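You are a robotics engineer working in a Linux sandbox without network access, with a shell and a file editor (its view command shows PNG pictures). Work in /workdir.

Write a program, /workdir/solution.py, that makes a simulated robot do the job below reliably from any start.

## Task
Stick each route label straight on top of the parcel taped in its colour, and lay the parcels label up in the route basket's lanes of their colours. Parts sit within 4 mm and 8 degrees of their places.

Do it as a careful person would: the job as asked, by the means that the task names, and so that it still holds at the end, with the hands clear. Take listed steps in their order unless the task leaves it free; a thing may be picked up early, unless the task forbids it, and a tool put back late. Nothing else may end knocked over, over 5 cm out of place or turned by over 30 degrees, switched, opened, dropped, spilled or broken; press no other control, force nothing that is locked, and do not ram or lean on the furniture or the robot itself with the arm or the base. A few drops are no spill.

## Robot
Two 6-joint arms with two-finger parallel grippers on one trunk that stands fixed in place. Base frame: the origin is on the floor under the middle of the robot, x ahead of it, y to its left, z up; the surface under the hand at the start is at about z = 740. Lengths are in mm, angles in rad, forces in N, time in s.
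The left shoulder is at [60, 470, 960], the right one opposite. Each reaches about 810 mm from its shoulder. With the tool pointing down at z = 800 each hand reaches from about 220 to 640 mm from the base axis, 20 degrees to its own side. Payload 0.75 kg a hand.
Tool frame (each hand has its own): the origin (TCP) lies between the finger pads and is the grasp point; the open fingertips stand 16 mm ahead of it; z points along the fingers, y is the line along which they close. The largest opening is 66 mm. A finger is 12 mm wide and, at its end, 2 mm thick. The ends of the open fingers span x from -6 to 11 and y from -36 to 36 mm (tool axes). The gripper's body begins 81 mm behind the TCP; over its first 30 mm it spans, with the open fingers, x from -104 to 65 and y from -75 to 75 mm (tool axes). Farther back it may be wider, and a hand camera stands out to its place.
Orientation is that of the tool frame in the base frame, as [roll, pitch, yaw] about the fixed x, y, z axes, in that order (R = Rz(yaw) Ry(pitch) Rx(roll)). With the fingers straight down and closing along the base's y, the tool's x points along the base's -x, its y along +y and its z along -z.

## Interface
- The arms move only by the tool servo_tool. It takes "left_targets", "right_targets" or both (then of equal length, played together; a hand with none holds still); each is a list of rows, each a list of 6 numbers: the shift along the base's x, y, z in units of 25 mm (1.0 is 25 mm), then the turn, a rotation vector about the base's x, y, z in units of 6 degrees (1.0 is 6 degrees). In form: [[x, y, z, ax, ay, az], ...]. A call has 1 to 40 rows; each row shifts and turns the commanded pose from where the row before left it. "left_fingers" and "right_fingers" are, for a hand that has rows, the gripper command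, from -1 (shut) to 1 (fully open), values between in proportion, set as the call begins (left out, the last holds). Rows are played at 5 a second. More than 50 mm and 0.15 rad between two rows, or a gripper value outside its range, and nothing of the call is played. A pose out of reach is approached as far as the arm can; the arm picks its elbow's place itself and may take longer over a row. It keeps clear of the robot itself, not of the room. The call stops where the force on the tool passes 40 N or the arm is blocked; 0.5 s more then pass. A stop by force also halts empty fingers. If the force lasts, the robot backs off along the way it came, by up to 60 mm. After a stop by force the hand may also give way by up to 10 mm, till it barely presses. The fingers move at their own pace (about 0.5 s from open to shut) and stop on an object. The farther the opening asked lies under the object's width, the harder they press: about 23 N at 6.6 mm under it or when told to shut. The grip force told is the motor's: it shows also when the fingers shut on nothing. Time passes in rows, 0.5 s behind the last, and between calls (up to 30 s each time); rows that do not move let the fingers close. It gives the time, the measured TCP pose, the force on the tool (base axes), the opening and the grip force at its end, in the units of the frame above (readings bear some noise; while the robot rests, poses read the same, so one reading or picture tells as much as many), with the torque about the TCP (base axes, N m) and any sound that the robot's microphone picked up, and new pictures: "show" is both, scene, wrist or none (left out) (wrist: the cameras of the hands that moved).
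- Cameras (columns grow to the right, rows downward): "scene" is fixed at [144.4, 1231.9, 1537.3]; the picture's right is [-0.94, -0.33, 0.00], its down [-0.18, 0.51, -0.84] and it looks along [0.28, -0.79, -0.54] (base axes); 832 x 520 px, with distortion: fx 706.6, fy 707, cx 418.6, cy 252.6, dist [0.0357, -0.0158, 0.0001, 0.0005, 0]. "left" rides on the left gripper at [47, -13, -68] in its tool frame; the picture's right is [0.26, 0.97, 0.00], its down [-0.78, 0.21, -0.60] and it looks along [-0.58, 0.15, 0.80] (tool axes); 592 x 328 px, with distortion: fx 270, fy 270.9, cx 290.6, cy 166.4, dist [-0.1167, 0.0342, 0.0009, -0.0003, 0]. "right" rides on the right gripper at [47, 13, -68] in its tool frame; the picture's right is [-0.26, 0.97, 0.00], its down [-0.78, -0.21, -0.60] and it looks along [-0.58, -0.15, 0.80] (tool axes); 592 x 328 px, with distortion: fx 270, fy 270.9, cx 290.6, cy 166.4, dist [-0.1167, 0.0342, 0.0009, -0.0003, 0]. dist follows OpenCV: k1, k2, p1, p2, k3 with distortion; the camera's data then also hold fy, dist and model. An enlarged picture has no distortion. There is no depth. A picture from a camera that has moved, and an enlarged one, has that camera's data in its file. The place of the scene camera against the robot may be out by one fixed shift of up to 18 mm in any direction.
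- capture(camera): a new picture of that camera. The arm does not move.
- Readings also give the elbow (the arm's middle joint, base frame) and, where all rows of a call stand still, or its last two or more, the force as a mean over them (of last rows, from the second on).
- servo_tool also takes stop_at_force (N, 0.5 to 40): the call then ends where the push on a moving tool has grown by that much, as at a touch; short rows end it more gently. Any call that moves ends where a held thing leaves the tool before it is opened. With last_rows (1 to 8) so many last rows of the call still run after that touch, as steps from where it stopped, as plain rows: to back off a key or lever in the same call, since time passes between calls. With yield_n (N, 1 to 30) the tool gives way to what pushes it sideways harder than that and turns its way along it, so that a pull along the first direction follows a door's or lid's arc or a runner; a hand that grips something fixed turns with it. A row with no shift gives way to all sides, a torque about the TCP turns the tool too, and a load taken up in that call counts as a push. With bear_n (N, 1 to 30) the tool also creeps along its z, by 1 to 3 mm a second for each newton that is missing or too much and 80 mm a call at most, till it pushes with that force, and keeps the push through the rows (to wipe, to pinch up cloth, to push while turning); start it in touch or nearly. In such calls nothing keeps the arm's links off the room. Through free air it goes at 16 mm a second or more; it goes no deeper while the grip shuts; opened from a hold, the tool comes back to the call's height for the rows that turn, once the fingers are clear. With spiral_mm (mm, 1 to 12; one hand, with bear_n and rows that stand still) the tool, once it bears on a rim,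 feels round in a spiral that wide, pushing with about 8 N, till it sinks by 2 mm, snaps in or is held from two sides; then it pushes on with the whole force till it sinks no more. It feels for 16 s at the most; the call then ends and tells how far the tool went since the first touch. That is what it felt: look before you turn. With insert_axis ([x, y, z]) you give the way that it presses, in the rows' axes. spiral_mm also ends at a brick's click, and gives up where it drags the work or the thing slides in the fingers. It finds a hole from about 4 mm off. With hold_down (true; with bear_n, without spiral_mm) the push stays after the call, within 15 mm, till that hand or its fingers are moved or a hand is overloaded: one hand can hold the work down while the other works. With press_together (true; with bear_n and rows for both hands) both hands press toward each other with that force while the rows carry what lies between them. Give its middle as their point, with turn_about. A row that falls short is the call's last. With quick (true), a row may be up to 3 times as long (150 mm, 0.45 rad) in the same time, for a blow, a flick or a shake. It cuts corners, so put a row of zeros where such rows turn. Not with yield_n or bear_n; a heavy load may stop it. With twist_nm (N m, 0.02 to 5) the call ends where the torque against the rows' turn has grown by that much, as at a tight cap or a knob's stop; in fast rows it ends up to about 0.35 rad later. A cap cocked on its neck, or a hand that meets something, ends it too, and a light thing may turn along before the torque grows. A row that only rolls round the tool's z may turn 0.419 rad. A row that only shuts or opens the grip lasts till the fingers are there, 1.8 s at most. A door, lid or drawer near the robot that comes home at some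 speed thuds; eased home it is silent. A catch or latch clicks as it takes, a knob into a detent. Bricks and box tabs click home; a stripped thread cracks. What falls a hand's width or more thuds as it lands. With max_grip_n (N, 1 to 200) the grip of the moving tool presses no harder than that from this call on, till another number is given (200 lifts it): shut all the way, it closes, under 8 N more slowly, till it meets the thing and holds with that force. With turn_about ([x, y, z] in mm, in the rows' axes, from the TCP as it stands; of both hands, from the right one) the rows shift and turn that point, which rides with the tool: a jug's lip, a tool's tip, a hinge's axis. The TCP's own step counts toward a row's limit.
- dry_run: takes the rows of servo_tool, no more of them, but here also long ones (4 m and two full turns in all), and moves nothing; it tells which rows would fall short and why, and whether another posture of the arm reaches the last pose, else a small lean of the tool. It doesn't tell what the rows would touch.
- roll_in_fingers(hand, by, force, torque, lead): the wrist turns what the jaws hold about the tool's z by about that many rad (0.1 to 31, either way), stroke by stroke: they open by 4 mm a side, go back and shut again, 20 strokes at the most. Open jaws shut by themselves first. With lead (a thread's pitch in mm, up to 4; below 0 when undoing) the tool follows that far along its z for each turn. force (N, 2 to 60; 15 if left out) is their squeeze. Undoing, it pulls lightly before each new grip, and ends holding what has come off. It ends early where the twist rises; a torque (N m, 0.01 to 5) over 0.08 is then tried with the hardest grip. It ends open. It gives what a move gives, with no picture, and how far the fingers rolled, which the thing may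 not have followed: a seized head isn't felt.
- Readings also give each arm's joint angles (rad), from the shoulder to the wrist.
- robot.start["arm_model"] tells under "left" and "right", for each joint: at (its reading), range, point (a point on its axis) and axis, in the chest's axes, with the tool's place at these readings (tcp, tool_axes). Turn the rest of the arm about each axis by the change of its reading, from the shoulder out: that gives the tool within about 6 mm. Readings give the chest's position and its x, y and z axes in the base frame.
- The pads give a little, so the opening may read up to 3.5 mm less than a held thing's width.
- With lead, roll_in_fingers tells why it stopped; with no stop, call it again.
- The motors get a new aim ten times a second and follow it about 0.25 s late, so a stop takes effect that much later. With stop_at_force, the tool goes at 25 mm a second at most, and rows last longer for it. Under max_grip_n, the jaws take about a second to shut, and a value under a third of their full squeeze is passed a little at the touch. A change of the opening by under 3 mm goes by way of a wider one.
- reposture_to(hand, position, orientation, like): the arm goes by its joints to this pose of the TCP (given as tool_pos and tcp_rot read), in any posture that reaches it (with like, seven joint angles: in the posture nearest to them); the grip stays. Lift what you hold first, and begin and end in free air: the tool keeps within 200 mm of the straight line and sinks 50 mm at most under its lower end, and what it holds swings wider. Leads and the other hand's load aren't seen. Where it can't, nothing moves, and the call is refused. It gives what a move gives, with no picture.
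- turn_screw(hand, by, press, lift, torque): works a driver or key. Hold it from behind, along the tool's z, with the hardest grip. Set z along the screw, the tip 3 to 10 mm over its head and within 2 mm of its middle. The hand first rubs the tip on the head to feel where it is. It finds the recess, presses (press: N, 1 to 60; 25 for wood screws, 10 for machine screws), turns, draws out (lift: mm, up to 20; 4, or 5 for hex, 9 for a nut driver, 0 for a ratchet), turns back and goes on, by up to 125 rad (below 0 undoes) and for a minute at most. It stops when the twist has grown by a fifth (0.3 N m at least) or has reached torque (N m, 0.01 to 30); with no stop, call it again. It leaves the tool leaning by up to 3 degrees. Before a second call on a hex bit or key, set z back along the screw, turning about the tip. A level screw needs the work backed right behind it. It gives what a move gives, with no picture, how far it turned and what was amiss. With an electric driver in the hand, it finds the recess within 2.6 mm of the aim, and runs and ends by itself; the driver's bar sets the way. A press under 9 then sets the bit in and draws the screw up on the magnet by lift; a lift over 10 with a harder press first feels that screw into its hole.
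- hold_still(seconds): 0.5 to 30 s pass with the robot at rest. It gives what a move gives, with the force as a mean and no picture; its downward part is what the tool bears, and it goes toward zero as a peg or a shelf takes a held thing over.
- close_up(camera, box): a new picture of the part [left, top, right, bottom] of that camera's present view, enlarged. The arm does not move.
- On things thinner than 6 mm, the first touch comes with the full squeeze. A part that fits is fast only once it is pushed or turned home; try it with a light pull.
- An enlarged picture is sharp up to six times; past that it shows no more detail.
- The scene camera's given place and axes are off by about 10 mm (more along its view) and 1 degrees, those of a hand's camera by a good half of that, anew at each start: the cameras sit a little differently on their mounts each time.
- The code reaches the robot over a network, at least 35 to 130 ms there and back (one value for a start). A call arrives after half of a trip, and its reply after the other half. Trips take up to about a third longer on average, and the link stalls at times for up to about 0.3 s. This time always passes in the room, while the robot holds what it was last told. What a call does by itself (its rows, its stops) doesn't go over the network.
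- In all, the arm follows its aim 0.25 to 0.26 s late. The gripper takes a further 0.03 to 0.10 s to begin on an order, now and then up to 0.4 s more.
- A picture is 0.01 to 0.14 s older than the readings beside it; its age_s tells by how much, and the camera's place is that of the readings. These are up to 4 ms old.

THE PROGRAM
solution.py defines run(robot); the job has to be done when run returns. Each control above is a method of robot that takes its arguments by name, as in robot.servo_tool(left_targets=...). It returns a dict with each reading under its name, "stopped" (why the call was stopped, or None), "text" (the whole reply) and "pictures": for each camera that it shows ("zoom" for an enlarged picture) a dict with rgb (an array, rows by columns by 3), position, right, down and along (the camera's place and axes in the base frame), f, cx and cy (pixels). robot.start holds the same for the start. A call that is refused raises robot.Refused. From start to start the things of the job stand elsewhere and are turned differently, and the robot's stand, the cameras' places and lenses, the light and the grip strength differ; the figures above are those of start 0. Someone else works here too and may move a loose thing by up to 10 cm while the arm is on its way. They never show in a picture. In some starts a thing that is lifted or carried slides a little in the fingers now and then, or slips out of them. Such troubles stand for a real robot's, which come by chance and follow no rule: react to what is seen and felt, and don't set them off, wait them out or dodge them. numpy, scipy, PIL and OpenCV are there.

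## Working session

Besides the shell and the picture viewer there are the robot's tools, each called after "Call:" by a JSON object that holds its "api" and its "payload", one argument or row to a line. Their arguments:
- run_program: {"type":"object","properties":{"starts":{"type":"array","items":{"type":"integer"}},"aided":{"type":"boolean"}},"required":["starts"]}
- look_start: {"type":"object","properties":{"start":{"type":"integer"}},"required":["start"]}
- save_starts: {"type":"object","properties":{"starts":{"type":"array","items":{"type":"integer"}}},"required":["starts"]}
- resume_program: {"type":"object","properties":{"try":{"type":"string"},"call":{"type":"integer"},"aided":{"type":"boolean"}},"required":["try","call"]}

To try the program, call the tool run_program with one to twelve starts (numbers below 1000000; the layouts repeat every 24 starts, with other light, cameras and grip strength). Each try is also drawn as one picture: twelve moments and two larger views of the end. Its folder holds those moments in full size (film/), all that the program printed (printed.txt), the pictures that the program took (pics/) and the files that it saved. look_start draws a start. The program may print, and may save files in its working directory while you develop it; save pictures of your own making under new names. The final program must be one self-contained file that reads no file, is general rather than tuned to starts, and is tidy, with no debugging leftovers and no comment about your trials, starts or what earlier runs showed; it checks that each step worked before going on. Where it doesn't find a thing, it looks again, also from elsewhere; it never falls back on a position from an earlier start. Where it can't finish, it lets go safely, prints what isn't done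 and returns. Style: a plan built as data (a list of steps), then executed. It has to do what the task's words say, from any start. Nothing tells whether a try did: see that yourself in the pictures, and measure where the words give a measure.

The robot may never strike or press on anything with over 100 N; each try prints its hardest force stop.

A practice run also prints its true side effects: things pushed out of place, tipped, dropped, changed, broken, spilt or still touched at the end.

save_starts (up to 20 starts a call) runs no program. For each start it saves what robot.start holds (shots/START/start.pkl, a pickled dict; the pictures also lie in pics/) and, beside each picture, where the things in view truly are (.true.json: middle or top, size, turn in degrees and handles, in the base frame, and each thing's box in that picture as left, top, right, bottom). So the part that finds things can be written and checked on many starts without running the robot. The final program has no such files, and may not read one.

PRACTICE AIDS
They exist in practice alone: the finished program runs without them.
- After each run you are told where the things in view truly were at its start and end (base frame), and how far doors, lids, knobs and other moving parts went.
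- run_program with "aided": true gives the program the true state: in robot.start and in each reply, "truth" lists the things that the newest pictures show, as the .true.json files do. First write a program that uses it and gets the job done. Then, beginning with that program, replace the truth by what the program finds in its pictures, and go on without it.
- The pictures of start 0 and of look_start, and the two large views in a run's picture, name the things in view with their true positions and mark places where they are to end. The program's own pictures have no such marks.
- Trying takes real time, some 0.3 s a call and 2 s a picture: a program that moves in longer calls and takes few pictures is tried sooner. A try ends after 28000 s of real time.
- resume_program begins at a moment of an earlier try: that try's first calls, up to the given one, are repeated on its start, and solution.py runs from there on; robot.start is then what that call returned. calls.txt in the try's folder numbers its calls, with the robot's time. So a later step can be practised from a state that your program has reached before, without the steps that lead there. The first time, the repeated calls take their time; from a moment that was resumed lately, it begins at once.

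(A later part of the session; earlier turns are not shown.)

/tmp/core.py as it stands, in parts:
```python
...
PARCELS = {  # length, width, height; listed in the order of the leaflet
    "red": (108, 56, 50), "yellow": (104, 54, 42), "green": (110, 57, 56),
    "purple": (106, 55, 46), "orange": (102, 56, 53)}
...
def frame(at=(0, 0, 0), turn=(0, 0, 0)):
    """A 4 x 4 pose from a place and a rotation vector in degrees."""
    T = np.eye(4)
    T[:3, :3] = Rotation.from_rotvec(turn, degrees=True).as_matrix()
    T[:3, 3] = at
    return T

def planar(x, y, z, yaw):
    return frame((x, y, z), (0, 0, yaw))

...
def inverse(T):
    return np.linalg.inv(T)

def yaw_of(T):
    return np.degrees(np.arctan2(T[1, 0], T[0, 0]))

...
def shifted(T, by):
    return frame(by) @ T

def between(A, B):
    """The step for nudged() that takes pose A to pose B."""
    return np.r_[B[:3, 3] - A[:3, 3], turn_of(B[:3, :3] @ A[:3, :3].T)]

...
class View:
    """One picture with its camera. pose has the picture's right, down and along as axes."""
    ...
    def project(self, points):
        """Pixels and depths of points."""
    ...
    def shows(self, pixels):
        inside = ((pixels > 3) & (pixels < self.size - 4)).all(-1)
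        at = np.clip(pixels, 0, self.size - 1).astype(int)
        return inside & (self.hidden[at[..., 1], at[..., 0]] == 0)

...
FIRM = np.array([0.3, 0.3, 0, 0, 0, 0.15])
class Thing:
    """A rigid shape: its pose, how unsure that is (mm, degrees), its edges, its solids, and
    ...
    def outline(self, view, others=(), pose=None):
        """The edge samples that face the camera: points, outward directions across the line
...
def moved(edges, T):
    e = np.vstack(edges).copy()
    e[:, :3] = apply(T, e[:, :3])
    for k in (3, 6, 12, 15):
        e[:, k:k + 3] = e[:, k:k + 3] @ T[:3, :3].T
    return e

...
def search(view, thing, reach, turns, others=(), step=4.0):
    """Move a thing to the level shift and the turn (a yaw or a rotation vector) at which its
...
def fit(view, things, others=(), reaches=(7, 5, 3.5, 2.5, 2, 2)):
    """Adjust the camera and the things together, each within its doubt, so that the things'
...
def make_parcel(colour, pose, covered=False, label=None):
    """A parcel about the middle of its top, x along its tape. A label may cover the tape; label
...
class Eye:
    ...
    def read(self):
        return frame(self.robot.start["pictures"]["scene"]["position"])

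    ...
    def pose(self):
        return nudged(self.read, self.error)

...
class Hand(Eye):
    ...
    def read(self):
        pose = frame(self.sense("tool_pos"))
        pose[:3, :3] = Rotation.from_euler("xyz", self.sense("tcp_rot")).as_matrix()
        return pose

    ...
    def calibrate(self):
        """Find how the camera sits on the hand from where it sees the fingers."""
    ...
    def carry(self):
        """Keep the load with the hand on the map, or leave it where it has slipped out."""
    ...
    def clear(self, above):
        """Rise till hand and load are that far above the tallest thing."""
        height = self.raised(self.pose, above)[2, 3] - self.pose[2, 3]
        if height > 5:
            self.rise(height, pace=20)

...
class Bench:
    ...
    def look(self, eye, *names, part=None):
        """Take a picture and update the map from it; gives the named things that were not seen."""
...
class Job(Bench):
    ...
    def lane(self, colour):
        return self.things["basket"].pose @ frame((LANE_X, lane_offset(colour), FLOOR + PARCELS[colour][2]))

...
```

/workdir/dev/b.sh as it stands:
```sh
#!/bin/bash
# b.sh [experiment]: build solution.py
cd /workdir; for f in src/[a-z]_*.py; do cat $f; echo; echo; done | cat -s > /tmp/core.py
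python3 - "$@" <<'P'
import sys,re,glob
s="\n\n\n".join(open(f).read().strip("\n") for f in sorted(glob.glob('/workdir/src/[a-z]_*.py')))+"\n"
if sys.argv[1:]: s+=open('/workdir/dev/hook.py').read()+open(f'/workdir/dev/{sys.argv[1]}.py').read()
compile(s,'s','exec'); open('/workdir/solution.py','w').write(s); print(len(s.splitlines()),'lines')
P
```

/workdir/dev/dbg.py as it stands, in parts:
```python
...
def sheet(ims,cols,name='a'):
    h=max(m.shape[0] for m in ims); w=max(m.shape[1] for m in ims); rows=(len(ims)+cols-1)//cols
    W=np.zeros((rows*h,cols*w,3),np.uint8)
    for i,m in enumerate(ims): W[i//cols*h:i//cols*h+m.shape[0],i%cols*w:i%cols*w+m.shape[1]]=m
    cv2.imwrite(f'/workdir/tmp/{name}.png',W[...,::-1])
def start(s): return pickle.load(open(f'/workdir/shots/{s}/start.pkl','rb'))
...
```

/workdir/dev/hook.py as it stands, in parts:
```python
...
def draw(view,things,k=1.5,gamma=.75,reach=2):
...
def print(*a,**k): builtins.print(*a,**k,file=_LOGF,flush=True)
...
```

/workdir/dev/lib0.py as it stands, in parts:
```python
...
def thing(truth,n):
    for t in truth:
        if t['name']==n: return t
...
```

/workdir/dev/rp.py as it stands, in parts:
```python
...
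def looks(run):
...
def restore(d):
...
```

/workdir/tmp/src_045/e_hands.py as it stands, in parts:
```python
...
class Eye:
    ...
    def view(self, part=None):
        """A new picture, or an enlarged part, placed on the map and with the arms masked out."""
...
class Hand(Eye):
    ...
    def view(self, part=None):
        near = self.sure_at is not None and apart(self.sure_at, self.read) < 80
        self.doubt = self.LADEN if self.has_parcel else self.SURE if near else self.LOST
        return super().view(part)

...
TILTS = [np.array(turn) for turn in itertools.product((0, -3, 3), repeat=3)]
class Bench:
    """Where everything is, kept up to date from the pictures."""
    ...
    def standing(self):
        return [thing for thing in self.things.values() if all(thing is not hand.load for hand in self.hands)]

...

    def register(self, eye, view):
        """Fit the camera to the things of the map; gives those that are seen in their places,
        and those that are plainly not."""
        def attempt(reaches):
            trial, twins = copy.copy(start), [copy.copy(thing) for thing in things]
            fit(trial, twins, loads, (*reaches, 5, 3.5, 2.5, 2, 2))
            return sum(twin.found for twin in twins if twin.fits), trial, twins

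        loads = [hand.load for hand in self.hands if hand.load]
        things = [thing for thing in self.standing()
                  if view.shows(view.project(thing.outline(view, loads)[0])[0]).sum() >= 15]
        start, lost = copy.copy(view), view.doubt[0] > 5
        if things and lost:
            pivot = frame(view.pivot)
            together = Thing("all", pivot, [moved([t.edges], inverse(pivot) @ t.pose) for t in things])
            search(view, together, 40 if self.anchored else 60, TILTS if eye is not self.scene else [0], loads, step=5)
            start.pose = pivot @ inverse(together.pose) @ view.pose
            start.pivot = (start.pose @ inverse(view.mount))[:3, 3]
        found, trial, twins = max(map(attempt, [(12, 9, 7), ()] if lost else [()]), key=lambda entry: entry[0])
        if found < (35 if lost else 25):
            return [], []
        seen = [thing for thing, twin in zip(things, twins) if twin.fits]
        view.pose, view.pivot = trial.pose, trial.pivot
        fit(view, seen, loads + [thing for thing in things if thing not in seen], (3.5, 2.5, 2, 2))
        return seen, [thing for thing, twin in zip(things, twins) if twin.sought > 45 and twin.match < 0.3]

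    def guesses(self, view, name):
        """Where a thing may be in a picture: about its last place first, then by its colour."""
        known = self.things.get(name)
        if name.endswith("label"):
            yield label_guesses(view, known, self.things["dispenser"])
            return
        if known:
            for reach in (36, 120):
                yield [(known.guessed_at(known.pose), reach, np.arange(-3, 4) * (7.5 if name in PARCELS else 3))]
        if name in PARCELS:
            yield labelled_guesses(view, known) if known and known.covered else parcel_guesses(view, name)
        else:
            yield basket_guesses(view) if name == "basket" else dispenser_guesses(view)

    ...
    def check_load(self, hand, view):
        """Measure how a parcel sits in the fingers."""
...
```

Call:
{"api": "run_program", "payload": {
  "starts": [155,151,147],
  "aided": true
}}

```text
start 155: the program ran to its end; ended at 956 s after 726 calls; force stops 0; side effects: none; picture: runs/050_start155/film.png
truly, at the start (base frame, mm): route basket middle [573.0, 210.0, 787.0], turned 92.0 degrees; red-taped parcel middle [387.0, -98.0, 765.0], turned 92.0 degrees; red route label middle [567.0, -123.0, 815.0], turned -73.0 degrees; yellow-taped parcel middle [362.0, 463.0, 761.0], turned -41.0 degrees; yellow route label middle [620.0, -298.0, 815.0], turned -73.0 degrees; green-taped parcel middle [393.0, 28.0, 768.0], turned 84.0 degrees; green route label middle [550.0, -65.0, 815.0], turned -73.0 degrees; purple-taped parcel middle [404.0, 190.0, 763.0], turned -90.0 degrees; purple route label middle [602.0, -240.0, 815.0], turned -73.0 degrees; orange-taped parcel middle [356.0, 284.0, 766.0], turned -74.0 degrees; orange route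 label middle [585.0, -181.0, 815.0], turned -73.0 degrees; label dispenser middle [618.0, -171.0, 777.0], turned -73.0 degrees
truly, at the end (base frame, mm): route basket middle [573.0, 210.0, 787.0], turned 92.0 degrees; red-taped parcel middle [579.0, 63.0, 769.0], turned -88.0 degrees; red route label middle [580.0, 63.0, 794.0], turned 91.0 degrees; yellow-taped parcel middle [575.0, 136.0, 765.0], turned 91.0 degrees; yellow route label middle [575.0, 137.0, 786.0], turned 92.0 degrees; green-taped parcel middle [572.0, 209.0, 772.0], turned 92.0 degrees; green route label middle [573.0, 210.0, 800.0], turned 91.0 degrees; purple-taped parcel middle [571.0, 285.0, 767.0], turned 92.0 degrees; purple route label middle [571.0, 285.0, 790.0], turned 91.0 degrees; orange-taped parcel middle [568.0, 358.0, 770.0], turned 92.0 degrees; orange route label middle [568.0, 358.0, 797.0], turned 91.0 degrees; label dispenser middle [621.0, -171.0, 777.0], turned -73.0 degrees; leaflet middle [851.0, 85.0, 873.0], turned -86.0 degrees; track roller middle [575.0, -585.0, 762.0], turned 90.0 degrees
truly, parts that move: brown folding box inner wall turns from 90 (shut) to 0 (open) degrees: -0 at the start, -0 to -0 on the way, -0 at the end; brown folding box wall top turns from 90 (shut) to 0 (open) degrees: -0 at the start, -0 to -0 on the way, -0 at the end; brown folding box left front ear turns from 90 (shut) to 0 (open) degrees: -0 at the start, -0 to -0 on the way, -0 at the end
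wall 1143 red L-1,0,-1 P-1,-1,0 yel L-0,-1,1 P1,0,-1 gre L-1,-1,-1 P1,1,0 pur L0,0,-1 P-1,-1,0 ora L0,0,-1 P-0,-0,0

start 151: the program ran to its end; ended at 932 s after 695 calls; force stops 0; side effects: none; picture: runs/050_start151/film.png
truly, at the start (base frame, mm): route basket middle [559.0, 351.0, 787.0], turned -87.0 degrees; red-taped parcel middle [373.0, 199.0, 765.0], turned -81.0 degrees; red route label middle [507.0, -50.0, 815.0], turned -94.0 degrees; yellow-taped parcel middle [346.0, 433.0, 761.0], turned -93.0 degrees; yellow route label middle [494.0, -232.0, 815.0], turned -94.0 degrees; green-taped parcel middle [374.0, -55.0, 768.0], turned -119.0 degrees; green route label middle [511.0, 11.0, 815.0], turned -94.0 degrees; purple-taped parcel middle [391.0, 315.0, 763.0], turned -73.0 degrees; purple route label middle [499.0, -171.0, 815.0], turned -94.0 degrees; orange-taped parcel middle [349.0, 85.0, 766.0], turned 91.0 degrees; orange route label middle [503.0, -110.0, 815.0], turned -94.0 degrees; label dispenser middle [538.0, -113.0, 777.0], turned -94.0 degrees; leaflet middle [787.0, 258.0, 873.0], turned -93.0 degrees
truly, at the end (base frame, mm): route basket middle [559.0, 351.0, 787.0], turned -87.0 degrees; red-taped parcel middle [553.0, 500.0, 769.0], turned -87.0 degrees; red route label middle [552.0, 500.0, 794.0], turned -87.0 degrees; yellow-taped parcel middle [554.0, 425.0, 765.0], turned 93.0 degrees; yellow route label middle [555.0, 425.0, 786.0], turned -87.0 degrees; green-taped parcel middle [559.0, 353.0, 772.0], turned 93.0 degrees; green route label middle [559.0, 352.0, 800.0], turned -88.0 degrees; purple-taped parcel middle [563.0, 278.0, 767.0], turned -87.0 degrees; purple route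 label middle [563.0, 277.0, 790.0], turned -87.0 degrees; orange-taped parcel middle [566.0, 204.0, 770.0], turned 93.0 degrees; orange route label middle [565.0, 205.0, 797.0], turned -88.0 degrees; leaflet middle [787.0, 258.0, 873.0], turned -93.0 degrees; label dispenser middle [539.0, -113.0, 777.0], turned -94.0 degrees; track roller middle [525.0, -535.0, 762.0], turned 90.0 degrees; plaster box middle [505.0, 680.0, 751.0], turned 5.0 degrees; track roller middle [525.0, -578.0, 762.0], turned 90.0 degrees
truly, parts that move: brown folding box left front ear turns from 90 (shut) to 0 (open) degrees: -0 at the start, -0 to -0 on the way, -0 at the end; brown folding box left side turns from 90 (shut) to 0 (open) degrees: -0 at the start, -0 to -0 on the way, -0 at the end; brown folding box inner wall turns from 90 (shut) to 0 (open) degrees: -0 at the start, -0 to -0 on the way, -0 at the end; brown folding box wall top turns from 90 (shut) to 0 (open) degrees: -0 at the start, -0 to -0 on the way, -0 at the end
fetch ('yellow',) L42: the yellow has been moved
fetch ('yellow',) L46: the yellow parcel slipped out
wall 1099 red L-1,0,0 P2,1,0 yel L1,-0,0 P-1,0,0 gre L-0,-1,-1 P0,2,0 pur L-0,-1,0 P0,1,0 ora L-1,1,-1 P-1,1,0

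start 147: the program ran to its end; ended at 889 s after 691 calls; force stops 0; side effects: none; picture: runs/050_start147/film.png
truly, at the start (base frame, mm): route basket middle [527.0, 320.0, 787.0], turned -82.0 degrees; red-taped parcel middle [344.0, 17.0, 765.0], turned -123.0 degrees; red route label middle [469.0, -34.0, 815.0], turned -87.0 degrees; yellow-taped parcel middle [336.0, 549.0, 761.0], turned 6.0 degrees; yellow route label middle [477.0, -217.0, 815.0], turned -87.0 degrees; green-taped parcel middle [367.0, -154.0, 768.0], turned -17.0 degrees; green route label middle [466.0, 27.0, 815.0], turned -87.0 degrees; purple-taped parcel middle [360.0, 333.0, 763.0], turned -168.0 degrees; purple route label middle [474.0, -156.0, 815.0], turned -87.0 degrees; orange-taped parcel middle [353.0, 196.0, 766.0], turned -150.0 degrees; orange route label middle [472.0, -95.0, 815.0], turned -87.0 degrees; label dispenser middle [507.0, -93.0, 777.0], turned -87.0 degrees
truly, at the end (base frame, mm): route basket middle [527.0, 320.0, 787.0], turned -82.0 degrees; red-taped parcel middle [507.0, 466.0, 769.0], turned 98.0 degrees; red route label middle [505.0, 467.0, 794.0], turned -82.0 degrees; yellow-taped parcel middle [516.0, 394.0, 765.0], turned -82.0 degrees; yellow route label middle [516.0, 394.0, 786.0], turned -81.0 degrees; green-taped parcel middle [527.0, 321.0, 772.0], turned -83.0 degrees; green route label middle [527.0, 320.0, 800.0], turned -82.0 degrees; purple-taped parcel middle [537.0, 248.0, 767.0], turned 98.0 degrees; purple route label middle [538.0, 247.0, 790.0], turned -82.0 degrees; orange-taped parcel middle [547.0, 174.0, 770.0], turned 97.0 degrees; orange route label middle [548.0, 173.0, 797.0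], turned -82.0 degrees; leaflet middle [771.0, 263.0, 873.0], turned -94.0 degrees; label dispenser middle [507.0, -93.0, 777.0], turned -87.0 degrees; track roller middle [525.0, -535.0, 762.0], turned 90.0 degrees; track roller middle [525.0, -578.0, 762.0], turned 90.0 degrees; plaster box middle [505.0, 680.0, 751.0], turned 5.0 degrees
truly, parts that move: brown folding box inner wall turns from 90 (shut) to 0 (open) degrees: -0 at the start, -0 to -0 on the way, -0 at the end; brown folding box wall top turns from 90 (shut) to 0 (open) degrees: -0 at the start, -0 to -0 on the way, -0 at the end; brown folding box left front ear turns from 90 (shut) to 0 (open) degrees: -0 at the start, -0 to -0 on the way, -0 at the end
fetch ('purple',) L38: the purple parcel slipped out
wall 1084 red L-2,1,-0 P1,-1,0 yel L0,0,1 P-1,1,0 gre L-0,-1,1 P0,1,-1 pur L1,-1,-0 P-0,1,0 ora L1,-1,1 P-1,1,-1
```

```bash
cd /workdir; dev/b.sh; cmp solution.py tmp/solution_046.py && echo restored; grep -H '!!' runs/050_*/log.txt | cut -c1-160; sed -n 1,60p runs/050_start155/log.txt | cut -c1-220
```

```text
1858 lines
restored
runs/050_start147/log.txt:!! fetch purple Trouble('the purple parcel slipped out') 
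runs/050_start151/log.txt:!! fetch yellow Trouble('the yellow has been moved') 
runs/050_start151/log.txt:!! fetch yellow Trouble('the yellow parcel slipped out') 
== survey t 0.0 c 0 wall 0
 L1 c3 scene missed [] err [ 2.1  2.4 16.6  0.3  0.9  0.2] bas:232/250~0.93 dis:314/320~0.98 red:86/107~0.45 yel:111/111~1.00 gre:106/131~0.70 pur:91/105~0.69 ora:111/114~0.96
 L2 c5 left missed [] err [ 0.   0.   0.7 -2.3  0.3  4.3] bas:346/348~0.98 yel:14/21~0.67
 map-truth bas(4,1,1.6) dis(15,2,1.6) red(12,-6,2.5) yel(-6,-6,1.3) gre(8,-6,1.6) pur(4,-5,2.4) ora(0,-7,1.7)
== order t 7.1 c 5 wall 14
['purple', 'yellow', 'orange', 'green', 'red']
== fetch purple t 7.1 c 5 wall 41
 L3 c6 scene missed [] err [-20.2 -24.   17.1   0.2   1.1   0.2] bas:185/198~0.96 yel:111/111~1.00 pur:62/66~0.93 ora:94/97~0.95
 L4 c9 left missed [] err [ 1.4 -8.7  2.1 -2.3  1.4  5.5] bas:45/46~0.98 yel:31/31~1.00 gre:34/34~1.00 pur:87/87~1.00 ora:80/103~0.78
 L5 c12 left missed [] err [ 1.3 -7.   1.7 -2.2  1.   5.5] gre:18/18~1.00 pur:92/101~0.64 ora:45/67~0.60
      settle 2.2 [ 0.1 -0.7 32.3  0.5] -> [ 0.1 -0.7 32.3  0.5] 0 F [-3.8, 1.5, 1.5]
 L6 c20 left missed [] err [-0.  -2.6 -1.4 -2.3  0.3  4.7] yel:18/18~1.00 ora:18/26~0.69
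 L7 c22 left missed [] err [-0.  -2.6 -1.4 -2.3  0.3  4.7] 
 L8 c24 left missed [] err [-0.  -2.6 -1.4 -2.3  0.3  4.7] 
      settle 2.5 [ 0.9  1.2 10.9  0.1] -> [ 0.9  1.2 10.9  0.1] 0 F [0.3, -1.2, 1.0]
 L9 c26 left missed [] err [-0.  -2.6 -1.4 -2.3  0.3  4.7] 
      settle 4.0 [-0.8  1.  -2.   0.4] -> [-0.8  1.  -2.   0.4] 0 F [-0.6, -0.8, 5.4]
 L10 c30 left missed [] err [-0.4 -6.8  2.4 -2.6  0.   4.8] yel:20/20~1.00 pur:90/96~0.69 ora:56/76~0.68
== peel purple t 60.2 c 30 wall 94
 L11 c36 right missed [] err [ 23.2 -19.6  -2.1   5.    2.9  -4.7] dis:64/75~0.94 pur:46/46~1.00
 L12 c39 right missed [] err [ 21.6 -20.3  -3.    4.7   3.   -4.8] dis:63/76~0.94 pur:54/54~1.00
 L13 c41 right missed [] err [ 21.9 -19.9  -3.3   4.8   2.8  -4.7] dis:56/72~0.92 pur:53/53~1.00
 L14 c44 right missed [] err [ 19.4 -17.2  -4.7   5.5   2.2  -4.2] dis:46/51~0.84
== stick purple t 77.2 c 44 wall 118
 L15 c48 right missed [] err [ 14.8 -19.9   2.4   2.2   5.8  -3.8] gre:16/16~1.00 pur:96/97~0.99
 L16 c51 left missed [] err [ 3.3 -6.   5.4 -1.8  0.1  5.5] pur:89/91~0.89 ora:62/74~0.77
 L17 c53 left missed [] err [ 4.4 -6.1  4.4 -1.8  0.2  5.6] pur:94/95~0.95 ora:34/43~0.73
 L18 c55   label on parcel [ 9.8 -0.8] -0.5 m63/72 p24/31 true [ 9.1 -1.7 36.  -0. ]
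 L19 c57   label on parcel [11.3 -1.7] -0.5 m63/73 p21/28 true [10.4 -2.1 33.  -1. ]
      follow [ 1.5 -1.9 -2.3 -0.3 -0.  -0.3]
      follow [ 0.5 -2.5 -4.3 -0.3  0.3 -0.2]
 L20 c61   label on parcel [ 2.7 -3.1] -1.0 m50/50 p30/37 true [ 4.2 -3.3 18.  -1. ]
      end_miss 30 [-0.3 -3.5  0. ]
      follow [ 1.8  0.1 -1.  -0.2 -0.   0.1]
 L21 c63   label on parcel [ 1.  -1.1] -1.1 m50/50 p41/47 true [ 4.1 -1.1 17.  -1. ]
      end_miss 26 [-0.9 -1.6  0. ]
      follow [ 1.4  0.   2.3 -0.  -0.2  0. ]
 L22 c65   label on parcel [ 0.7 -1. ] -0.7 m50/50 p41/50 true [ 4.1 -1.1 17.  -1. ]
      end_miss 23 [-0.7 -1.3  0. ]
      follow [-0.5 -1.3  1.3 -0.  -0.2  0.1]
 L23 c67   label on parcel [-0.5 -0.4] -0.4 m50/50 p44/53 true [ 2.7 -0.7 15.  -1. ]
      end_miss 20 [-1.3 -0.4  0. ]
      follow [-0.  -0.7 -0.7  0.   0.1 -0.2]
== smooth purple t 114.4 c 79 wall 183
 L24 c83 left missed [] err [-0.  -7.2  2.4 -2.8  0.3  5. ] yel:38/38~1.00 pur:61/70~0.72 ora:75/92~0.75
   label on parcel [ 0.5 -1.3] 0.5 m49/54 p61/70 true [-0.3 -1.4  0.   0. ]
 L25 c91 left missed [] err [ 0.2 -5.4  2.3 -2.8  0.6  4.9] yel:30/30~1.00 pur:133/149~0.83 ora:66/87~0.68
   label on parcel [ 0.4 -1.3] 0.4 m49/54 p60/67 true [ 0.5 -0.8  0.   0. ]
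 L26 c98 left missed [] err [-3.  -2.1  2.2 -3.   0.5  4.2] yel:30/30~1.00 pur:130/145~0.82 ora:68/87~0.68
   label on parcel [ 0.3 -1. ] -0.1 m77/82 p56/63 true [-0.4 -1.4  0.  -0. ]
== file purple t 154.6 c 98 wall 220
 L27 c104 left missed [] err [ 2.6  2.9 -0.6 -2.3  0.4  4.5] bas:311/335~0.99 pur:88/118~0.73 ora:116/116~1.00
 L28 c106 left missed [] err [ 2.   2.9 -1.  -2.4  0.4  4.8] bas:235/273~0.97 pur:52/64~0.94 ora:61/61~1.00
 L29 c112 left missed [] err [-1.  -7.7  2.  -2.5  1.   4.3] yel:46/46~1.00 pur:142/149~0.90 ora:70/87~0.79
 L30 c115 left missed [] err [-0.7 -7.   1.4 -2.3  0.9  4.6] pur:130/144~0.77 ora:59/69~0.82
      settle 2.2 [ 1.2  0.7 33.2  0.2] -> [ 1.2  0.7 33.2  0.2] 0 F [-0.2, -0.8, 3.1]
 L31 c125 left missed [] err [ 2.4  2.3 -0.6 -2.2  0.5  4.7] bas:115/147~0.78 ora:83/84~0.99
 L32 c127 left missed [] err [ 1.7  3.1 -0.9 -2.4  0.4  4.8] bas:84/120~0.86
 L33 c131 left missed [] err [ 1.1  2.9 -1.6 -2.4  0.3  4.8] bas:70/107~0.89
      settle 2.5 [-2.6 -0.8  7.3 -0.1] -> [ 0.8 -0.1 14.6 -0.4] 1 F [1.4, -1.4, 1.4]
```

```bash
cd /workdir; p=runs/046_start155/pics; ls $p | grep png | sed -n 1,44p | tr '\n' ' '; echo; sed -n 118,150p runs/046_start155/calls.txt | tr '\n' ';'; echo; cat $p/171_left.json; echo; cat dev/dbg.py | head -40; ls runs/048_start155 runs/048_start155/pics | head -30
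```

```text
000_left.png 000_right.png 000_scene.png 001_left.png 002_right.png 003_scene.png 006_left.png 007_scene.png 011_left.png 014_left.png 023_scene.png 028_zoom.png 029_zoom.png 030_scene.png 036_left.png 040_left.png 050_left.png 052_left.png 054_left.png 057_left.png 061_left.png 069_right.png 072_right.png 075_right.png 079_right.png 084_right.png 087_left.png 090_left.png 093_left.png 095_left.png 097_left.png 102_left.png 104_left.png 106_left.png 108_left.png 127_left.png 135_left.png 143_left.png 147_left.png 150_left.png 154_left.png 159_left.png 171_left.png 180_left.png 
118 195.5 s servo_tool;119 197.8 s servo_tool;120 198.8 s servo_tool;121 199.8 s servo_tool;122 199.8 s capture;123 200.8 s servo_tool;124 201.8 s servo_tool;125 204.8 s servo_tool;126 204.8 s capture;127 206.3 s servo_tool;128 206.3 s capture;129 207.2 s servo_tool;130 208.4 s servo_tool;131 214.2 s servo_tool;132 214.3 s capture;133 215.2 s servo_tool;134 216.5 s servo_tool;135 217.2 s servo_tool;136 217.3 s capture;137 218.7 s servo_tool;138 220.1 s servo_tool;139 221.3 s servo_tool;140 222.8 s servo_tool;141 228.7 s servo_tool;142 229.7 s servo_tool;143 230.4 s servo_tool;144 231.4 s servo_tool;145 232.1 s servo_tool;146 233.1 s servo_tool;147 233.2 s capture;148 234.4 s servo_tool;149 235.8 s servo_tool;150 236.7 s servo_tool;
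{"position": [523.4, 295.9, 893.6], "right": [-0.1839, 0.9826, -0.0259], "down": [0.7523, 0.1577, 0.6397], "along": [0.6326, 0.0982, -0.7682], "f": 270.0, "cx": 290.6, "cy": 166.4, "fy": 270.9, "dist": [-0.1167, 0.0342, 0.0009, -0.0003, 0], "model": "radial", "age_s": 0.045}
import glob,json,pickle,sys
for f in sorted(glob.glob('/workdir/src/[a-d]_*.py')): exec(open(f).read())
np.set_printoptions(precision=1,suppress=True,linewidth=220)
def draw(view,things,others=(),k=1.5,gamma=.75,reach=2):
    im=cv2.resize(view.rgb,None,fx=k,fy=k,interpolation=cv2.INTER_CUBIC); im=np.uint8(255*(im/255)**gamma)
    cs,_=cv2.findContours(view.hidden,cv2.RETR_LIST,cv2.CHAIN_APPROX_SIMPLE); cv2.drawContours(im,[np.int32(c*k) for c in cs],-1,(0,255,255),1)
    for t in things:
        P,ac,_,sc,off=find_edges(view,t,[*things,*others],reach)
        if not len(P): continue
        for u,o,s in zip(view.project(P)[0],off,sc):
            c=(255,0,0) if np.isnan(o) else (0,255,0) if abs(o)<2.5*np.hypot(.35,.5/s) else (255,0,255)
            cv2.circle(im,tuple(np.int32(((u+.5)*k-.5)*16)),16,c,-1,cv2.LINE_AA,4)
    return im
def sheet(ims,cols,name='a'):
    h=max(m.shape[0] for m in ims); w=max(m.shape[1] for m in ims); rows=(len(ims)+cols-1)//cols
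    W=np.zeros((rows*h,cols*w,3),np.uint8)
    for i,m in enumerate(ims): W[i//cols*h:i//cols*h+m.shape[0],i%cols*w:i%cols*w+m.shape[1]]=m
    cv2.imwrite(f'/workdir/tmp/{name}.png',W[...,::-1])
def start(s): return pickle.load(open(f'/workdir/shots/{s}/start.pkl','rb'))
def truth(s):
    th={}
    for c in ['scene','left','right']:
        for t in json.load(open(f'/workdir/shots/{s}/pics/000_{c}.true.json'))['things']: th[t['name']]=t
    return th
def true_parcels(th):
    return {c:make_parcel(c,planar(*th[c+'-taped parcel']['centre'][:2],TABLE+PARCELS[c][2],th[c+'-taped parcel']['yaw']+90)) for c in PARCELS if c+'-taped parcel' in th}
def true_labels(th):
    return {c:Thing(c,planar(*th[c+' route label']['centre'][:2],TABLE+LINER,th[c+' route label']['yaw']+90),band_edges(c)) for c in PARCELS if c+' route label' in th}
def group(things):
    return Thing('all',np.eye(4),[moved([t.edges],t.pose) for t in things],doubt=np.zeros(6))
def align(view,things,reach=45):
    "camera only: coarse shift, then fit"
    g=group(things); search(view,g,reach,[0]); d=g.at.copy(); view.pose=shifted(view.pose,-d); view.pivot=view.pivot-d
    for t in things: t.doubt=np.array([.4,.4,0,0,0,.4])
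    fit(view,things,reaches=(14,10,7,5,3.5,2.5,2,2))
def rect(view,T,xr,yr,k=3,grid=20,gamma=.7):
    "plane z=0 of T: columns along x, rows along y"
    a,b=np.meshgrid(np.arange(xr[0],xr[1],1/k),np.arange(yr[0],yr[1],1/k))
    u=view.project(apply(T,np.stack([a,b,0*a],-1)))[0].astype(np.float32)
    im=cv2.remap(view.rgb,u,None,cv2.INTER_CUBIC); im=np.uint8(255*(im/255)**gamma)
runs/048_start155:
calls.txt
film
film.png
pics
printed.txt
solution.py

runs/048_start155/pics:
174_left.json
174_left.png
```

Call:
{"api": "save_starts", "payload": {
  "starts": [155]
}}

```text
shots/155: start.pkl, pics/000_scene.true.json, pics/000_right.true.json, pics/000_left.true.json
```

```bash
cd /workdir; cat > dev/pr.py <<'E'
"partial replay of a clean run from its pictures alone"
exec(open('/workdir/dev/rp.py').read())
class Fake:
    Refused=KeyError
    def __init__(s,run,n):
        s.dir=f'/workdir/runs/{run}/pics'; s.start=start(n); s.pic=None
    def load(s,name):
        d=json.load(open(f'{s.dir}/{name}.json')); d['rgb']=cv2.imread(f'{s.dir}/{name}.png')[...,::-1].copy(); s.pic=d; return d
    def capture(s,camera): return {'pictures':{camera:s.pic}}
    def close_up(s,camera,box): return {'pictures':{'zoom':s.pic}}
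def setup(run,n):
    r=Fake(run,n); job=Job(r); job.reading=dict(r.start)
    job.mounts={h.name:inverse(h.read)@View(r.start['pictures'][h.name]).pose for h in job.hands}
    return job
def at(job,name,width=65.9):
    d=job.robot.load(name); h=name.split('_')[1]
    if h in('left','right'):
        T=View(d).pose@inverse(job.mounts[h])
        job.reading[h+'_tool_pos']=T[:3,3]; job.reading[h+'_tcp_rot']=Rotation.from_matrix(T[:3,:3]).as_euler('xyz'); job.reading[h+'_width']=width
        getattr(job,h).carry()
E
cat > tmp/t155.py <<'E'
exec(open('/workdir/dev/pr.py').read())
job=setup('046_start155',155); L=job.left
at(job,'001_left'); print(L.calibrate())
at(job,'002_right'); print(job.right.calibrate())
ims=[]
def lk(name,*names,width=65.9):
    at(job,name,width); eye={'scene':job.scene,'zoom':job.scene,'left':L,'right':job.right}[name.split('_')[1]]
    e0=eye.error.copy(); r=job.look(eye,*names,part=[0,0,1,1] if 'zoom' in name else None)
    v=job.last_view; ts=list(job.things.values()); ims.append(draw(v,ts,k=1.2))
    print(name,r,'read',eye.read[:3,3],'err',e0,'->',eye.error,' '.join(f'{t.name[:3]}:{t.found}/{t.sought}~{t.match:.2f}' for t in ts))
lk('003_scene','basket','dispenser',*PARCELS)
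lk('006_left','basket'); job.things['basket'].doubt=FIRM
print(job.things['basket'].at,yaw_of(job.things['basket'].pose))
ims.clear()
for n in ('147_left','150_left'): lk(n,'basket')
err=L.error.copy()
at(job,'171_left',54.4)
p=make_parcel('purple',planar(575,304,829,178),True,np.eye(4)); 
L.load=p; job.things['purple']=p; L.grasp=inverse(L.pose)@shifted(p.pose,job.things['basket'].at*(1,1,0)-(573,210,0))
lk('171_left',width=54.4); print(job.lane('purple')[:3,3],L.load.at)
sheet(ims,2)
E
python3 tmp/t155.py
```

```text
True
True
003_scene [] read [ 186.8  809.6 1406.6] err [0. 0. 0. 0. 0. 0.] -> [ 2.1  2.3 16.7  0.3  0.9  0.2] bas:232/250~0.93 dis:313/320~0.98 red:85/107~0.45 yel:111/111~1.00 gre:106/131~0.70 pur:91/105~0.69 ora:111/114~0.96
006_left [] read [545.4 279.9 955.9] err [0. 0. 0. 0. 0. 0.] -> [ 0.   0.   0.9 -2.4  0.3  4.3] bas:348/350~0.96 dis:313/320~0.98 red:85/107~0.45 yel:14/21~0.67 gre:106/131~0.70 pur:91/105~0.69 ora:111/114~0.96
[576.7 211.2 740. ] -176.39362017050763
147_left [] read [569.8 292.7 870. ] err [ 0.   0.   0.9 -2.4  0.3  4.3] -> [ -2.4 -20.7  13.7   0.3   3.    7.8] bas:77/248~0.90 dis:313/320~0.98 red:85/107~0.45 yel:14/21~0.67 gre:106/131~0.70 pur:91/105~0.69 ora:111/114~0.96
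150_left [] read [573.3 305.4 821. ] err [ -2.4 -20.7  13.7   0.3   3.    7.8] -> [ -3.5 -19.1  10.4   0.6   3.5   9.4] bas:58/200~0.85 dis:313/320~0.98 red:85/107~0.45 yel:14/21~0.67 gre:106/131~0.70 pur:91/105~0.69 ora:111/114~0.96
171_left [] read [575.3 304.7 827.9] err [ -3.5 -19.1  10.4   0.6   3.5   9.4] -> [ -3.5 -19.1  10.4   0.6   3.5   9.4] bas:58/200~0.85 dis:313/320~0.98 red:85/107~0.45 yel:14/21~0.67 gre:106/131~0.70 pur:0/0~0.00 ora:111/114~0.96
[572.5 285.1 790. ] [578.6 305.2 829. ]
```

View /workdir/tmp/a.png

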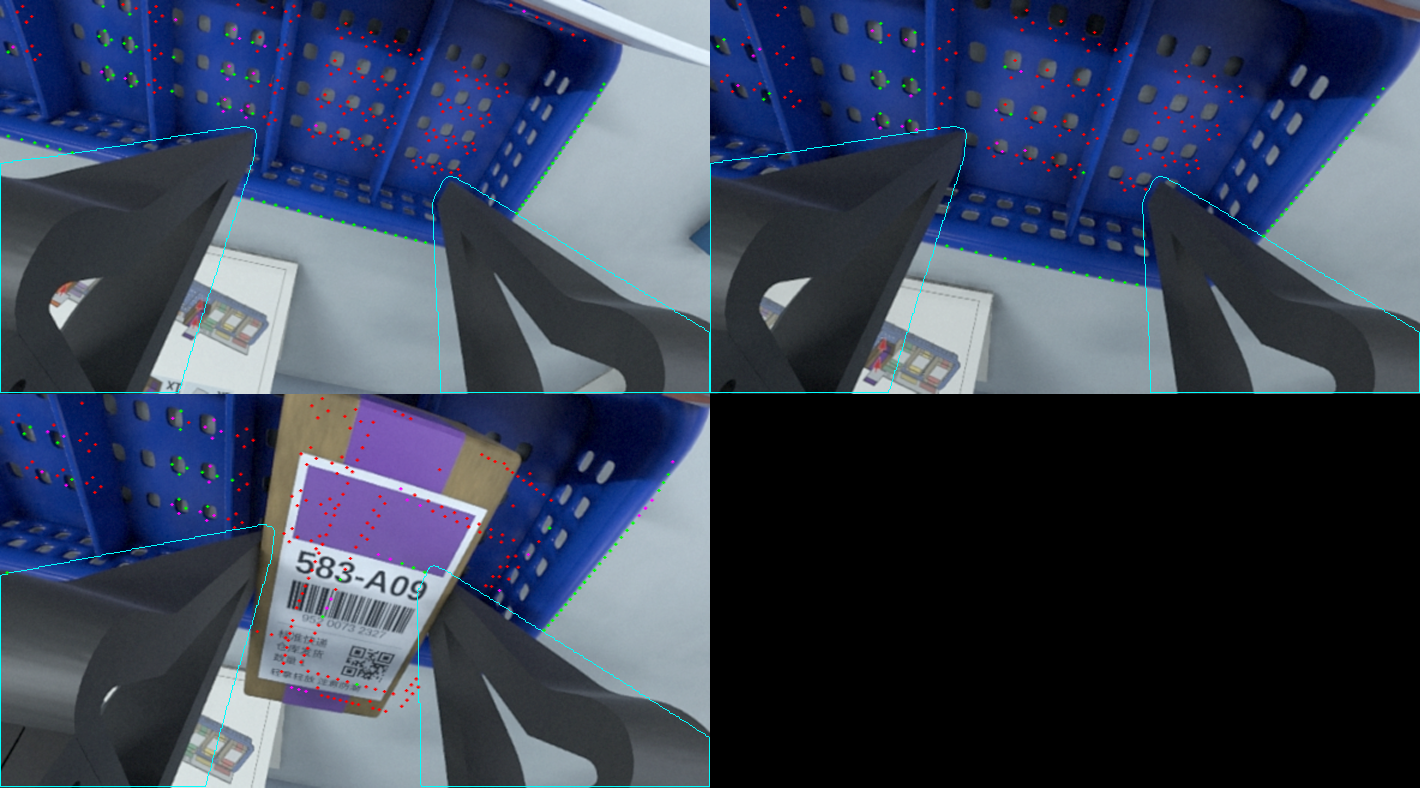

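```bash
cd /workdir; nproc; python3 - <<'P'
import glob,re,collections
rows=[]
for f in sorted(glob.glob('runs/04[345]_*/log.txt')+glob.glob('runs/050_*/log.txt')):
    for l in open(f):
        m=re.match(r' L(\d+) c\d+ (\w+) missed (\[.*?\]) err (\[.*?\])(.*)',l)
        if not m: continue
        for n,a,b,mt in re.findall(r'(\w+):(\d+)/(\d+)~([\d.]+)',m[5]):
            rows.append((f.split('/')[1],int(m[1]),m[2],n,int(a),int(b),float(mt),m[3],m[4],m[5]))
import numpy as np
for n in ('bas','dis'):
  for eye in('left','right','scene'):
    sh=np.array([r[4]/max(r[5],1) for r in rows if r[3]==n and r[2]==eye and r[7]=='[]'])
    if len(sh): print(n,eye,len(sh),np.histogram(sh,np.arange(0,1.01,.1))[0])
for r in rows:
    if r[3]=='bas' and r[2]!='scene' and r[7]=='[]' and r[4]<0.45*r[5] and r[5]>60: print(r[0],r[1],r[8],r[9])
P
```

```text
2
bas left 2546 [   0    0    1    2   24   57  100  203  506 1653]
bas right 216 [  0   0   0   0   0   6   3  12  51 144]
bas scene 296 [  0   0   0   0   0   1  12  15  80 188]
dis left 396 [  0   0   1   0   1   0   7  24  84 279]
dis right 848 [  0   0   0   0   1  27  67 187 355 211]
dis scene 256 [  0   0   0   0   0   0   1   2  10 243]
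043_start74 171 [-5.  -0.2 -1.8  0.   0.2 -0.5]  bas:46/108~0.88 ora:130/131~0.98
044_start106 182 [-3.5 -1.  -1.2 -0.4 -0.4  3.9]  bas:35/92~0.38 pur:88/98~0.74 ora:72/74~0.88 gre:121/125~0.89
044_start112 181 [-2.3  0.5 -1.7  3.3 -1.  -0.4]  bas:35/93~0.38 gre:105/111~0.79 pur:79/85~0.82 ora:82/84~0.88
050_start151 41 [-15.3  13.2   0.4   2.2  -3.2  -7.9]  bas:32/75~0.43 yel:104/104~1.00
```

```bash
cd /workdir; grep -n -B7 -A8 '!! fetch yellow Trouble(.the yellow has' runs/050_start151/log.txt | cut -c1-200; echo; sed -n 1,32p runs/045_start119/log.txt | cut -c1-200; grep -n -B8 -A5 '!! file orange' runs/045_start134/log.txt | cut -c1-200
```

```text
66-      settle 1.1 [ 0.2  1.3 -0.1 -0. ] -> [-0.5  0.  -0.1 -0. ] 2 F [-3.9, 1.5, 5.7]
67- L39 c146 left missed [] err [-2.3 -6.4 -2.5  3.5 -1.7 -3.7] bas:98/110~0.98 red:77/78~0.99 ora:137/138~0.98
68-RESULT orange label [-0.9  1.1  0.5 -1. ] lane [ -0.7   0.8   3.5 180. ] own [-0.6 -1.1]
69-== fetch yellow t 210.5 c 146 wall 269
70- L40 c147 scene missed [] err [-23.1 -23.5   9.2   0.1   0.   -0. ] dis:298/302~0.98 bas:82/93~0.92 yel:95/105~0.90 red:75/108~0.64 pur:84/95~0.88 ora:88/103~0.44
71- L41 c154 left missed [] err [-15.3  13.2   0.4   2.2  -3.2  -7.9] bas:32/75~0.43 yel:104/104~1.00
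72- L42 c157 left missed [] err [-15.2  13.2  -0.2   2.7  -2.   -8. ] yel:82/83~0.96
73:!! fetch yellow Trouble('the yellow has been moved') 
74-== recover t 222.4 c 157 wall 281
75- L43 c163 scene missed [] err [-22.1 -24.6   9.2   0.1   0.1  -0. ] dis:289/291~0.99 bas:233/257~0.94 yel:64/86~0.74 red:71/107~0.62 pur:70/79~0.85 ora:121/137~0.75
76-== fetch yellow t 227.8 c 163 wall 286
77- L44 c164 scene missed [] err [-21.9 -25.    9.1   0.2   0.1  -0. ] dis:290/292~0.99 bas:232/256~0.94 yel:63/86~0.73 red:73/108~0.65 pur:70/79~0.85 ora:122/137~0.76
78- L45 c167 left missed [] err [-2.5 -1.2  0.4  2.9 -2.2 -4.4] bas:128/132~0.90 yel:97/97~1.00 pur:51/52~0.82
79- L46 c170 left missed [] err [-2.9 -2.4  0.2  2.6 -2.2 -4.7] bas:38/46~0.83 yel:89/89~1.00 pur:33/33~1.00
80-      settle 2.4 [-1.3 -2.2 30.3 -0.9] -> [ 0.3 -1.2 30.5 -0.2] 1 F [1.3, -1.3, 2.2]
81-   [stop] 174 stopped in row 3 (left hand): the held thing left the tool; the commanded pose is now the measured one

== survey t 0.0 c 0 wall 0
 L1 c3 scene missed [] err [ 2.9 -0.9  4.2  0.1  0.7  0.2] bas:412/443~0.91 dis:322/322~1.00 red:115/115~1.00 yel:118/119~0.99 gre:139/139~1.00 pur:123/123~1.00 ora:118/125~0.86
 L2 c5 left missed [] err [ 0.   0.  -2.   1.9 -0.8  0.9] bas:355/357~1.00 yel:80/119~0.61
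 map-truth 
== order t 8.8 c 5 wall 44
['yellow', 'purple', 'orange', 'green', 'red']
== fetch yellow t 8.8 c 5 wall 178
 L3 c6 scene missed [] err [16.  -6.   3.6  0.1  0.7  0.2] bas:319/337~0.88 dis:62/62~1.00 yel:118/119~0.99 pur:74/74~1.00 ora:118/125~0.86
 L4 c12 left missed [] err [ 2.   2.6 -0.1  1.8  0.5  0.6] yel:87/98~0.86
 L5 c15 left missed [] err [2.  2.6 0.3 1.5 0.4 0.6] yel:73/76~0.96
!! fetch yellow Trouble('the yellow has been moved') 
== recover t 53.2 c 15 wall 221
 L6 c21 scene missed [] err [14.  -7.1  5.   0.2  0.7  0.3] bas:192/213~0.88 dis:321/322~1.00 red:62/62~1.00 yel:53/103~0.50
== fetch yellow t 58.1 c 21 wall 228
 L7 c22 scene missed [] err [13.4 -7.4  5.6  0.2  0.7  0.4] bas:190/211~0.88 dis:321/322~1.00 red:63/66~0.94 yel:54/103~0.51
 L8 c25 left missed [] err [14.6  3.4  0.   1.7 -0.1  1.3] yel:86/111~0.73
 L9 c28 left missed [] err [14.6  3.9  0.1  1.1  0.3  1.4] yel:81/95~0.83
      settle 2.4 [ 1.1  0.7 33.2  0.1] -> [ 1.1  0.7 33.2  0.1] 0 F [1.8, 0.3, 2.7]
 L10 c36 left missed [] err [14.6  3.4  0.   1.7 -0.1  1.3] 
 L11 c38 left missed [] err [14.6  3.4  0.   1.7 -0.1  1.3] 
 L12 c40 left missed [] err [14.6  3.4  0.   1.7 -0.1  1.3] 
      settle 2.5 [-0.3  0.6 11.6  0.2] -> [-0.3  0.6 11.6  0.2] 0 F [0.0, -0.8, 2.4]
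 L13 c42 left missed [] err [14.6  3.4  0.   1.7 -0.1  1.3] 
      settle 4.0 [ 2.3 -0.8  0.9 -0. ] -> [ 2.3 -0.8  0.9 -0. ] 0 F [-6.5, 8.8, 6.3]
 L14 c46 left missed [] err [-1.9 -2.6 -0.3  1.  -1.   1.1] bas:63/74~0.79 red:37/37~1.00 yel:88/88~1.00 gre:51/52~0.92
!! fetch yellow Trouble('the yellow has been moved') 
== recover t 88.4 c 46 wall 274
 L15 c53 scene missed [] err [14.3 -7.4  3.7  0.2  0.6  0.2] bas:328/357~0.87 dis:27/29~0.93 gre:43/47~0.91 ora:118/125~0.86
== fetch yellow t 97.5 c 53 wall 285
 L16 c54 scene missed [] err [14.5 -7.3  2.5  0.2  0.6  0.2] bas:332/361~0.87 dis:23/26~0.88 gre:42/48~0.85 ora:118/125~0.86
== peel yellow t 97.5 c 54 wall 290
 L17 c58 right missed [] err [-6.2  2.8  6.9 -0.3 -1.5 -0.3] dis:53/65~0.97 yel:54/54~1.00
167- L93 c353 left missed [] err [ 0.7  3.7  4.8 -3.3  3.2 -0.2] ora:119/140~0.75
168-   label on parcel [ 1.3 -0. ] -1.4 m54/54 p58/58 true None
169- L94 c360 left missed [] err [-0.5  4.1  4.  -3.8  1.9 -0.5] ora:125/147~0.74
170-   label on parcel [ 0.9 -1.1] 0.3 m73/82 p62/65 true None
171-== file orange t 550.0 c 360 wall 933
172- L95 c366 left missed [] err [-6.6 -2.5  2.2 -1.9 -1.1 -1.5] bas:131/135~0.99 pur:72/89~0.67 ora:70/79~0.74 dis:54/55~0.96 gre:19/19~1.00
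173- L96 c368 left missed [] err [-5.9 -3.7  1.5 -1.4 -1.  -1.5] bas:114/120~0.99 pur:49/68~0.55 ora:23/23~1.00
174- L97 c372 left missed ['orange'] err [-8.  -0.5  1.3 -1.8  0.1 -1.5] bas:39/39~1.00 ora:23/23~1.00 gre:61/72~0.76
175:!! file orange Trouble('the left camera does not see the orange where it was') 
176-== recover t 565.2 c 372 wall 953
177- L98 c378 scene missed [] err [ 5.4 -4.2 -9.3  0.8  0.3 -0.2] bas:346/361~0.92 yel:131/156~0.78 pur:116/124~0.79 ora:21/26~0.57 dis:221/233~0.95 red:122/125~0.97 gre:137/139~0.98
178-== file orange t 580.3 c 378 wall 966
179- L99 c382 left missed [] err [-5.9 -3.2  2.  -1.7 -0.8 -1.4] bas:129/134~0.99 pur:64/84~0.59 ora:71/82~0.70 dis:52/54~0.91 gre:19/19~1.00
180- L100 c384 left missed [] err [-5.3 -3.9  1.8 -1.2 -0.9 -1.4] bas:110/117~0.99 pur:45/62~0.56 ora:24/24~1.00
```

```bash
cd /workdir; python3 - <<'P'
p='src/e_hands.py'; s=open(p).read()
old=s[s.index("        def attempt(reaches):"):s.index("        if found < (35 if lost else 25):")]
new='''        def attempt(start, reaches):
            trial, twins = copy.copy(start), [copy.copy(thing) for thing in things]
            fit(trial, twins, loads, (*reaches, 5, 3.5, 2.5, 2, 2))
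            return sum(twin.found for twin in twins if twin.fits), trial, twins

        loads = [hand.load for hand in self.hands if hand.load]
        things = [thing for thing in self.standing()
                  if view.shows(view.project(thing.outline(view, loads)[0])[0]).sum() >= 15]
        attempts, lost = [attempt(view, ())], view.doubt[0] > 5
        if things and lost:
            pivot, start = frame(view.pivot), copy.copy(view)
            together = Thing("all", pivot, [moved([t.edges], inverse(pivot) @ t.pose) for t in things])
            search(view, together, 40 if self.anchored else 60, TILTS if eye is not self.scene else [0], loads, step=5)
            start.pose = pivot @ inverse(together.pose) @ view.pose
            start.pivot = (start.pose @ inverse(view.mount))[:3, 3]
            attempts += [attempt(start, (12, 9, 7)), attempt(start, ())]
        found, trial, twins = max(attempts, key=lambda entry: entry[0])
'''
open(p,'w').write(s.replace(old,new))
P
python3 tmp/t155.py | cut -c1-150
cat > tmp/cmp_reg.py <<'E'
exec(open('/workdir/dev/rp.py').read())
import textwrap
src=open('/workdir/tmp/src_045/e_hands.py').read()
exec(textwrap.dedent(src[src.index("    def register(self"):src.index("    def guesses(self")]).replace('def register','def old_register'))
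for run in sys.argv[1:]:
    L=looks(run); n=d2=0
    for k,d in L.items():
        if d['view']['doubt'][0]<=5 or d['pic'] is None: continue
        res=[]
        for f in (old_register,Bench.register):
            job,eye=restore(d); v=eye.view()
            if eye is not job.scene and eye.has_parcel: job.check_load(eye,v)
            seen,absent=f(job,eye,v)
            res.append((between(eye.read,v.pose@inverse(v.mount)),[(t.name[:3],t.found,t.sought) for t in seen],[t.name for t in absent]))
        n+=1
        dd=res[0][0]-res[1][0]
        if np.abs(dd[:3]).max()>3 or np.abs(dd[3:]).max()>1.5 or [x[0] for x in res[0][1]]!=[x[0] for x in res[1][1]]:
            print(run,k,d['eye'],'prior',d['eyes'][d['eye']]['error']); print('   old',*res[0]); print('   new',*res[1],flush=True)
    print(run,'lost looks',n,flush=True)
E
R=$(ls runs | grep -E '^(045|050)_'); (OMP_NUM_THREADS=1 python3 tmp/cmp_reg.py $(echo "$R" | sed -n '1~2p') > tmp/c1.txt 2>&1 &) ; OMP_NUM_THREADS=1 timeout 560 python3 tmp/cmp_reg.py $(echo "$R" | sed -n '2~2p') > tmp/c2.txt 2>&1; cat tmp/c1.txt tmp/c2.txt | cut -c1-200
```

```text
True
True
003_scene [] read [ 186.8  809.6 1406.6] err [0. 0. 0. 0. 0. 0.] -> [ 2.1  2.3 16.7  0.3  0.9  0.2] bas:232/250~0.93 dis:313/320~0.98 red:85/107~0.45 
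006_left [] read [545.4 279.9 955.9] err [0. 0. 0. 0. 0. 0.] -> [ 0.   0.   0.9 -2.4  0.3  4.3] bas:348/350~0.96 dis:313/320~0.98 red:85/107~0.45 yel:
[576.7 211.2 740. ] -176.39362017050763
147_left [] read [569.8 292.7 870. ] err [ 0.   0.   0.9 -2.4  0.3  4.3] -> [-1.5  1.6  0.2 -2.8  0.1  4.9] bas:226/228~0.96 dis:313/320~0.98 red:85/1
150_left [] read [573.3 305.4 821. ] err [-1.5  1.6  0.2 -2.8  0.1  4.9] -> [-1.3  1.7  0.2 -2.7  0.   5.2] bas:187/187~1.00 dis:313/320~0.98 red:85/1
171_left [] read [575.3 304.7 827.9] err [-1.3  1.7  0.2 -2.7  0.   5.2] -> [-1.8  2.1  0.7 -2.8 -0.   5.1] bas:83/90~0.94 dis:313/320~0.98 red:85/107
[572.5 285.1 790. ] [575.8 307.9 829.8]
045_start119 lost looks 20
045_start122 lost looks 18
045_start126 lost looks 23
045_start130 107 left prior [ 2.  -3.1  2.1 -0.6  1.2  4.5]
   old [ 0.4 -3.5  3.   0.   0.6  4.2] [('gre', 95, 100)] ['yellow']
   new [ 0.3 -3.9  3.1  0.   0.6  4.3] [('gre', 95, 100), ('yel', 77, 90)] []
045_start130 lost looks 26
045_start134 59 left prior [-0.8  0.4  1.5 -1.3 -1.  -0.4]
   old [-1.7  1.3  4.1 -2.4  4.2 -0.6] [('yel', 15, 17), ('pur', 59, 63), ('ora', 36, 53)] []
   new [-10.9  -0.6   2.1  -2.5  -1.4  -1.6] [('pur', 63, 63), ('ora', 49, 58)] []
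045_start134 163 left prior [-3.   0.2  1.5 -1.8  0.8 -1.6]
   old [-8.3  0.8  4.1 -2.3  0.5 -1.1] [('red', 67, 67)] ['orange']
   new [-8.8  0.3  3.9 -2.1  0.3 -1.3] [('pur', 27, 29), ('red', 67, 67)] []
045_start134 lost looks 27
045_start137 lost looks 31
045_start120 165 left prior [-1.8 -3.9 -3.7  2.6  0.   1. ]
   old [-1.9 -3.   0.5  0.6 -0.1  2.8] [('gre', 77, 77)] []
   new [-2.7 -2.2  0.8 -0.  -0.8  0.5] [('gre', 76, 76), ('pur', 48, 48)] []
045_start120 lost looks 29
045_start124 lost looks 29
045_start129 lost looks 32
045_start132 lost looks 23
045_start136 lost looks 19
045_start140 lost looks 20
050_start151 lost looks 23
```

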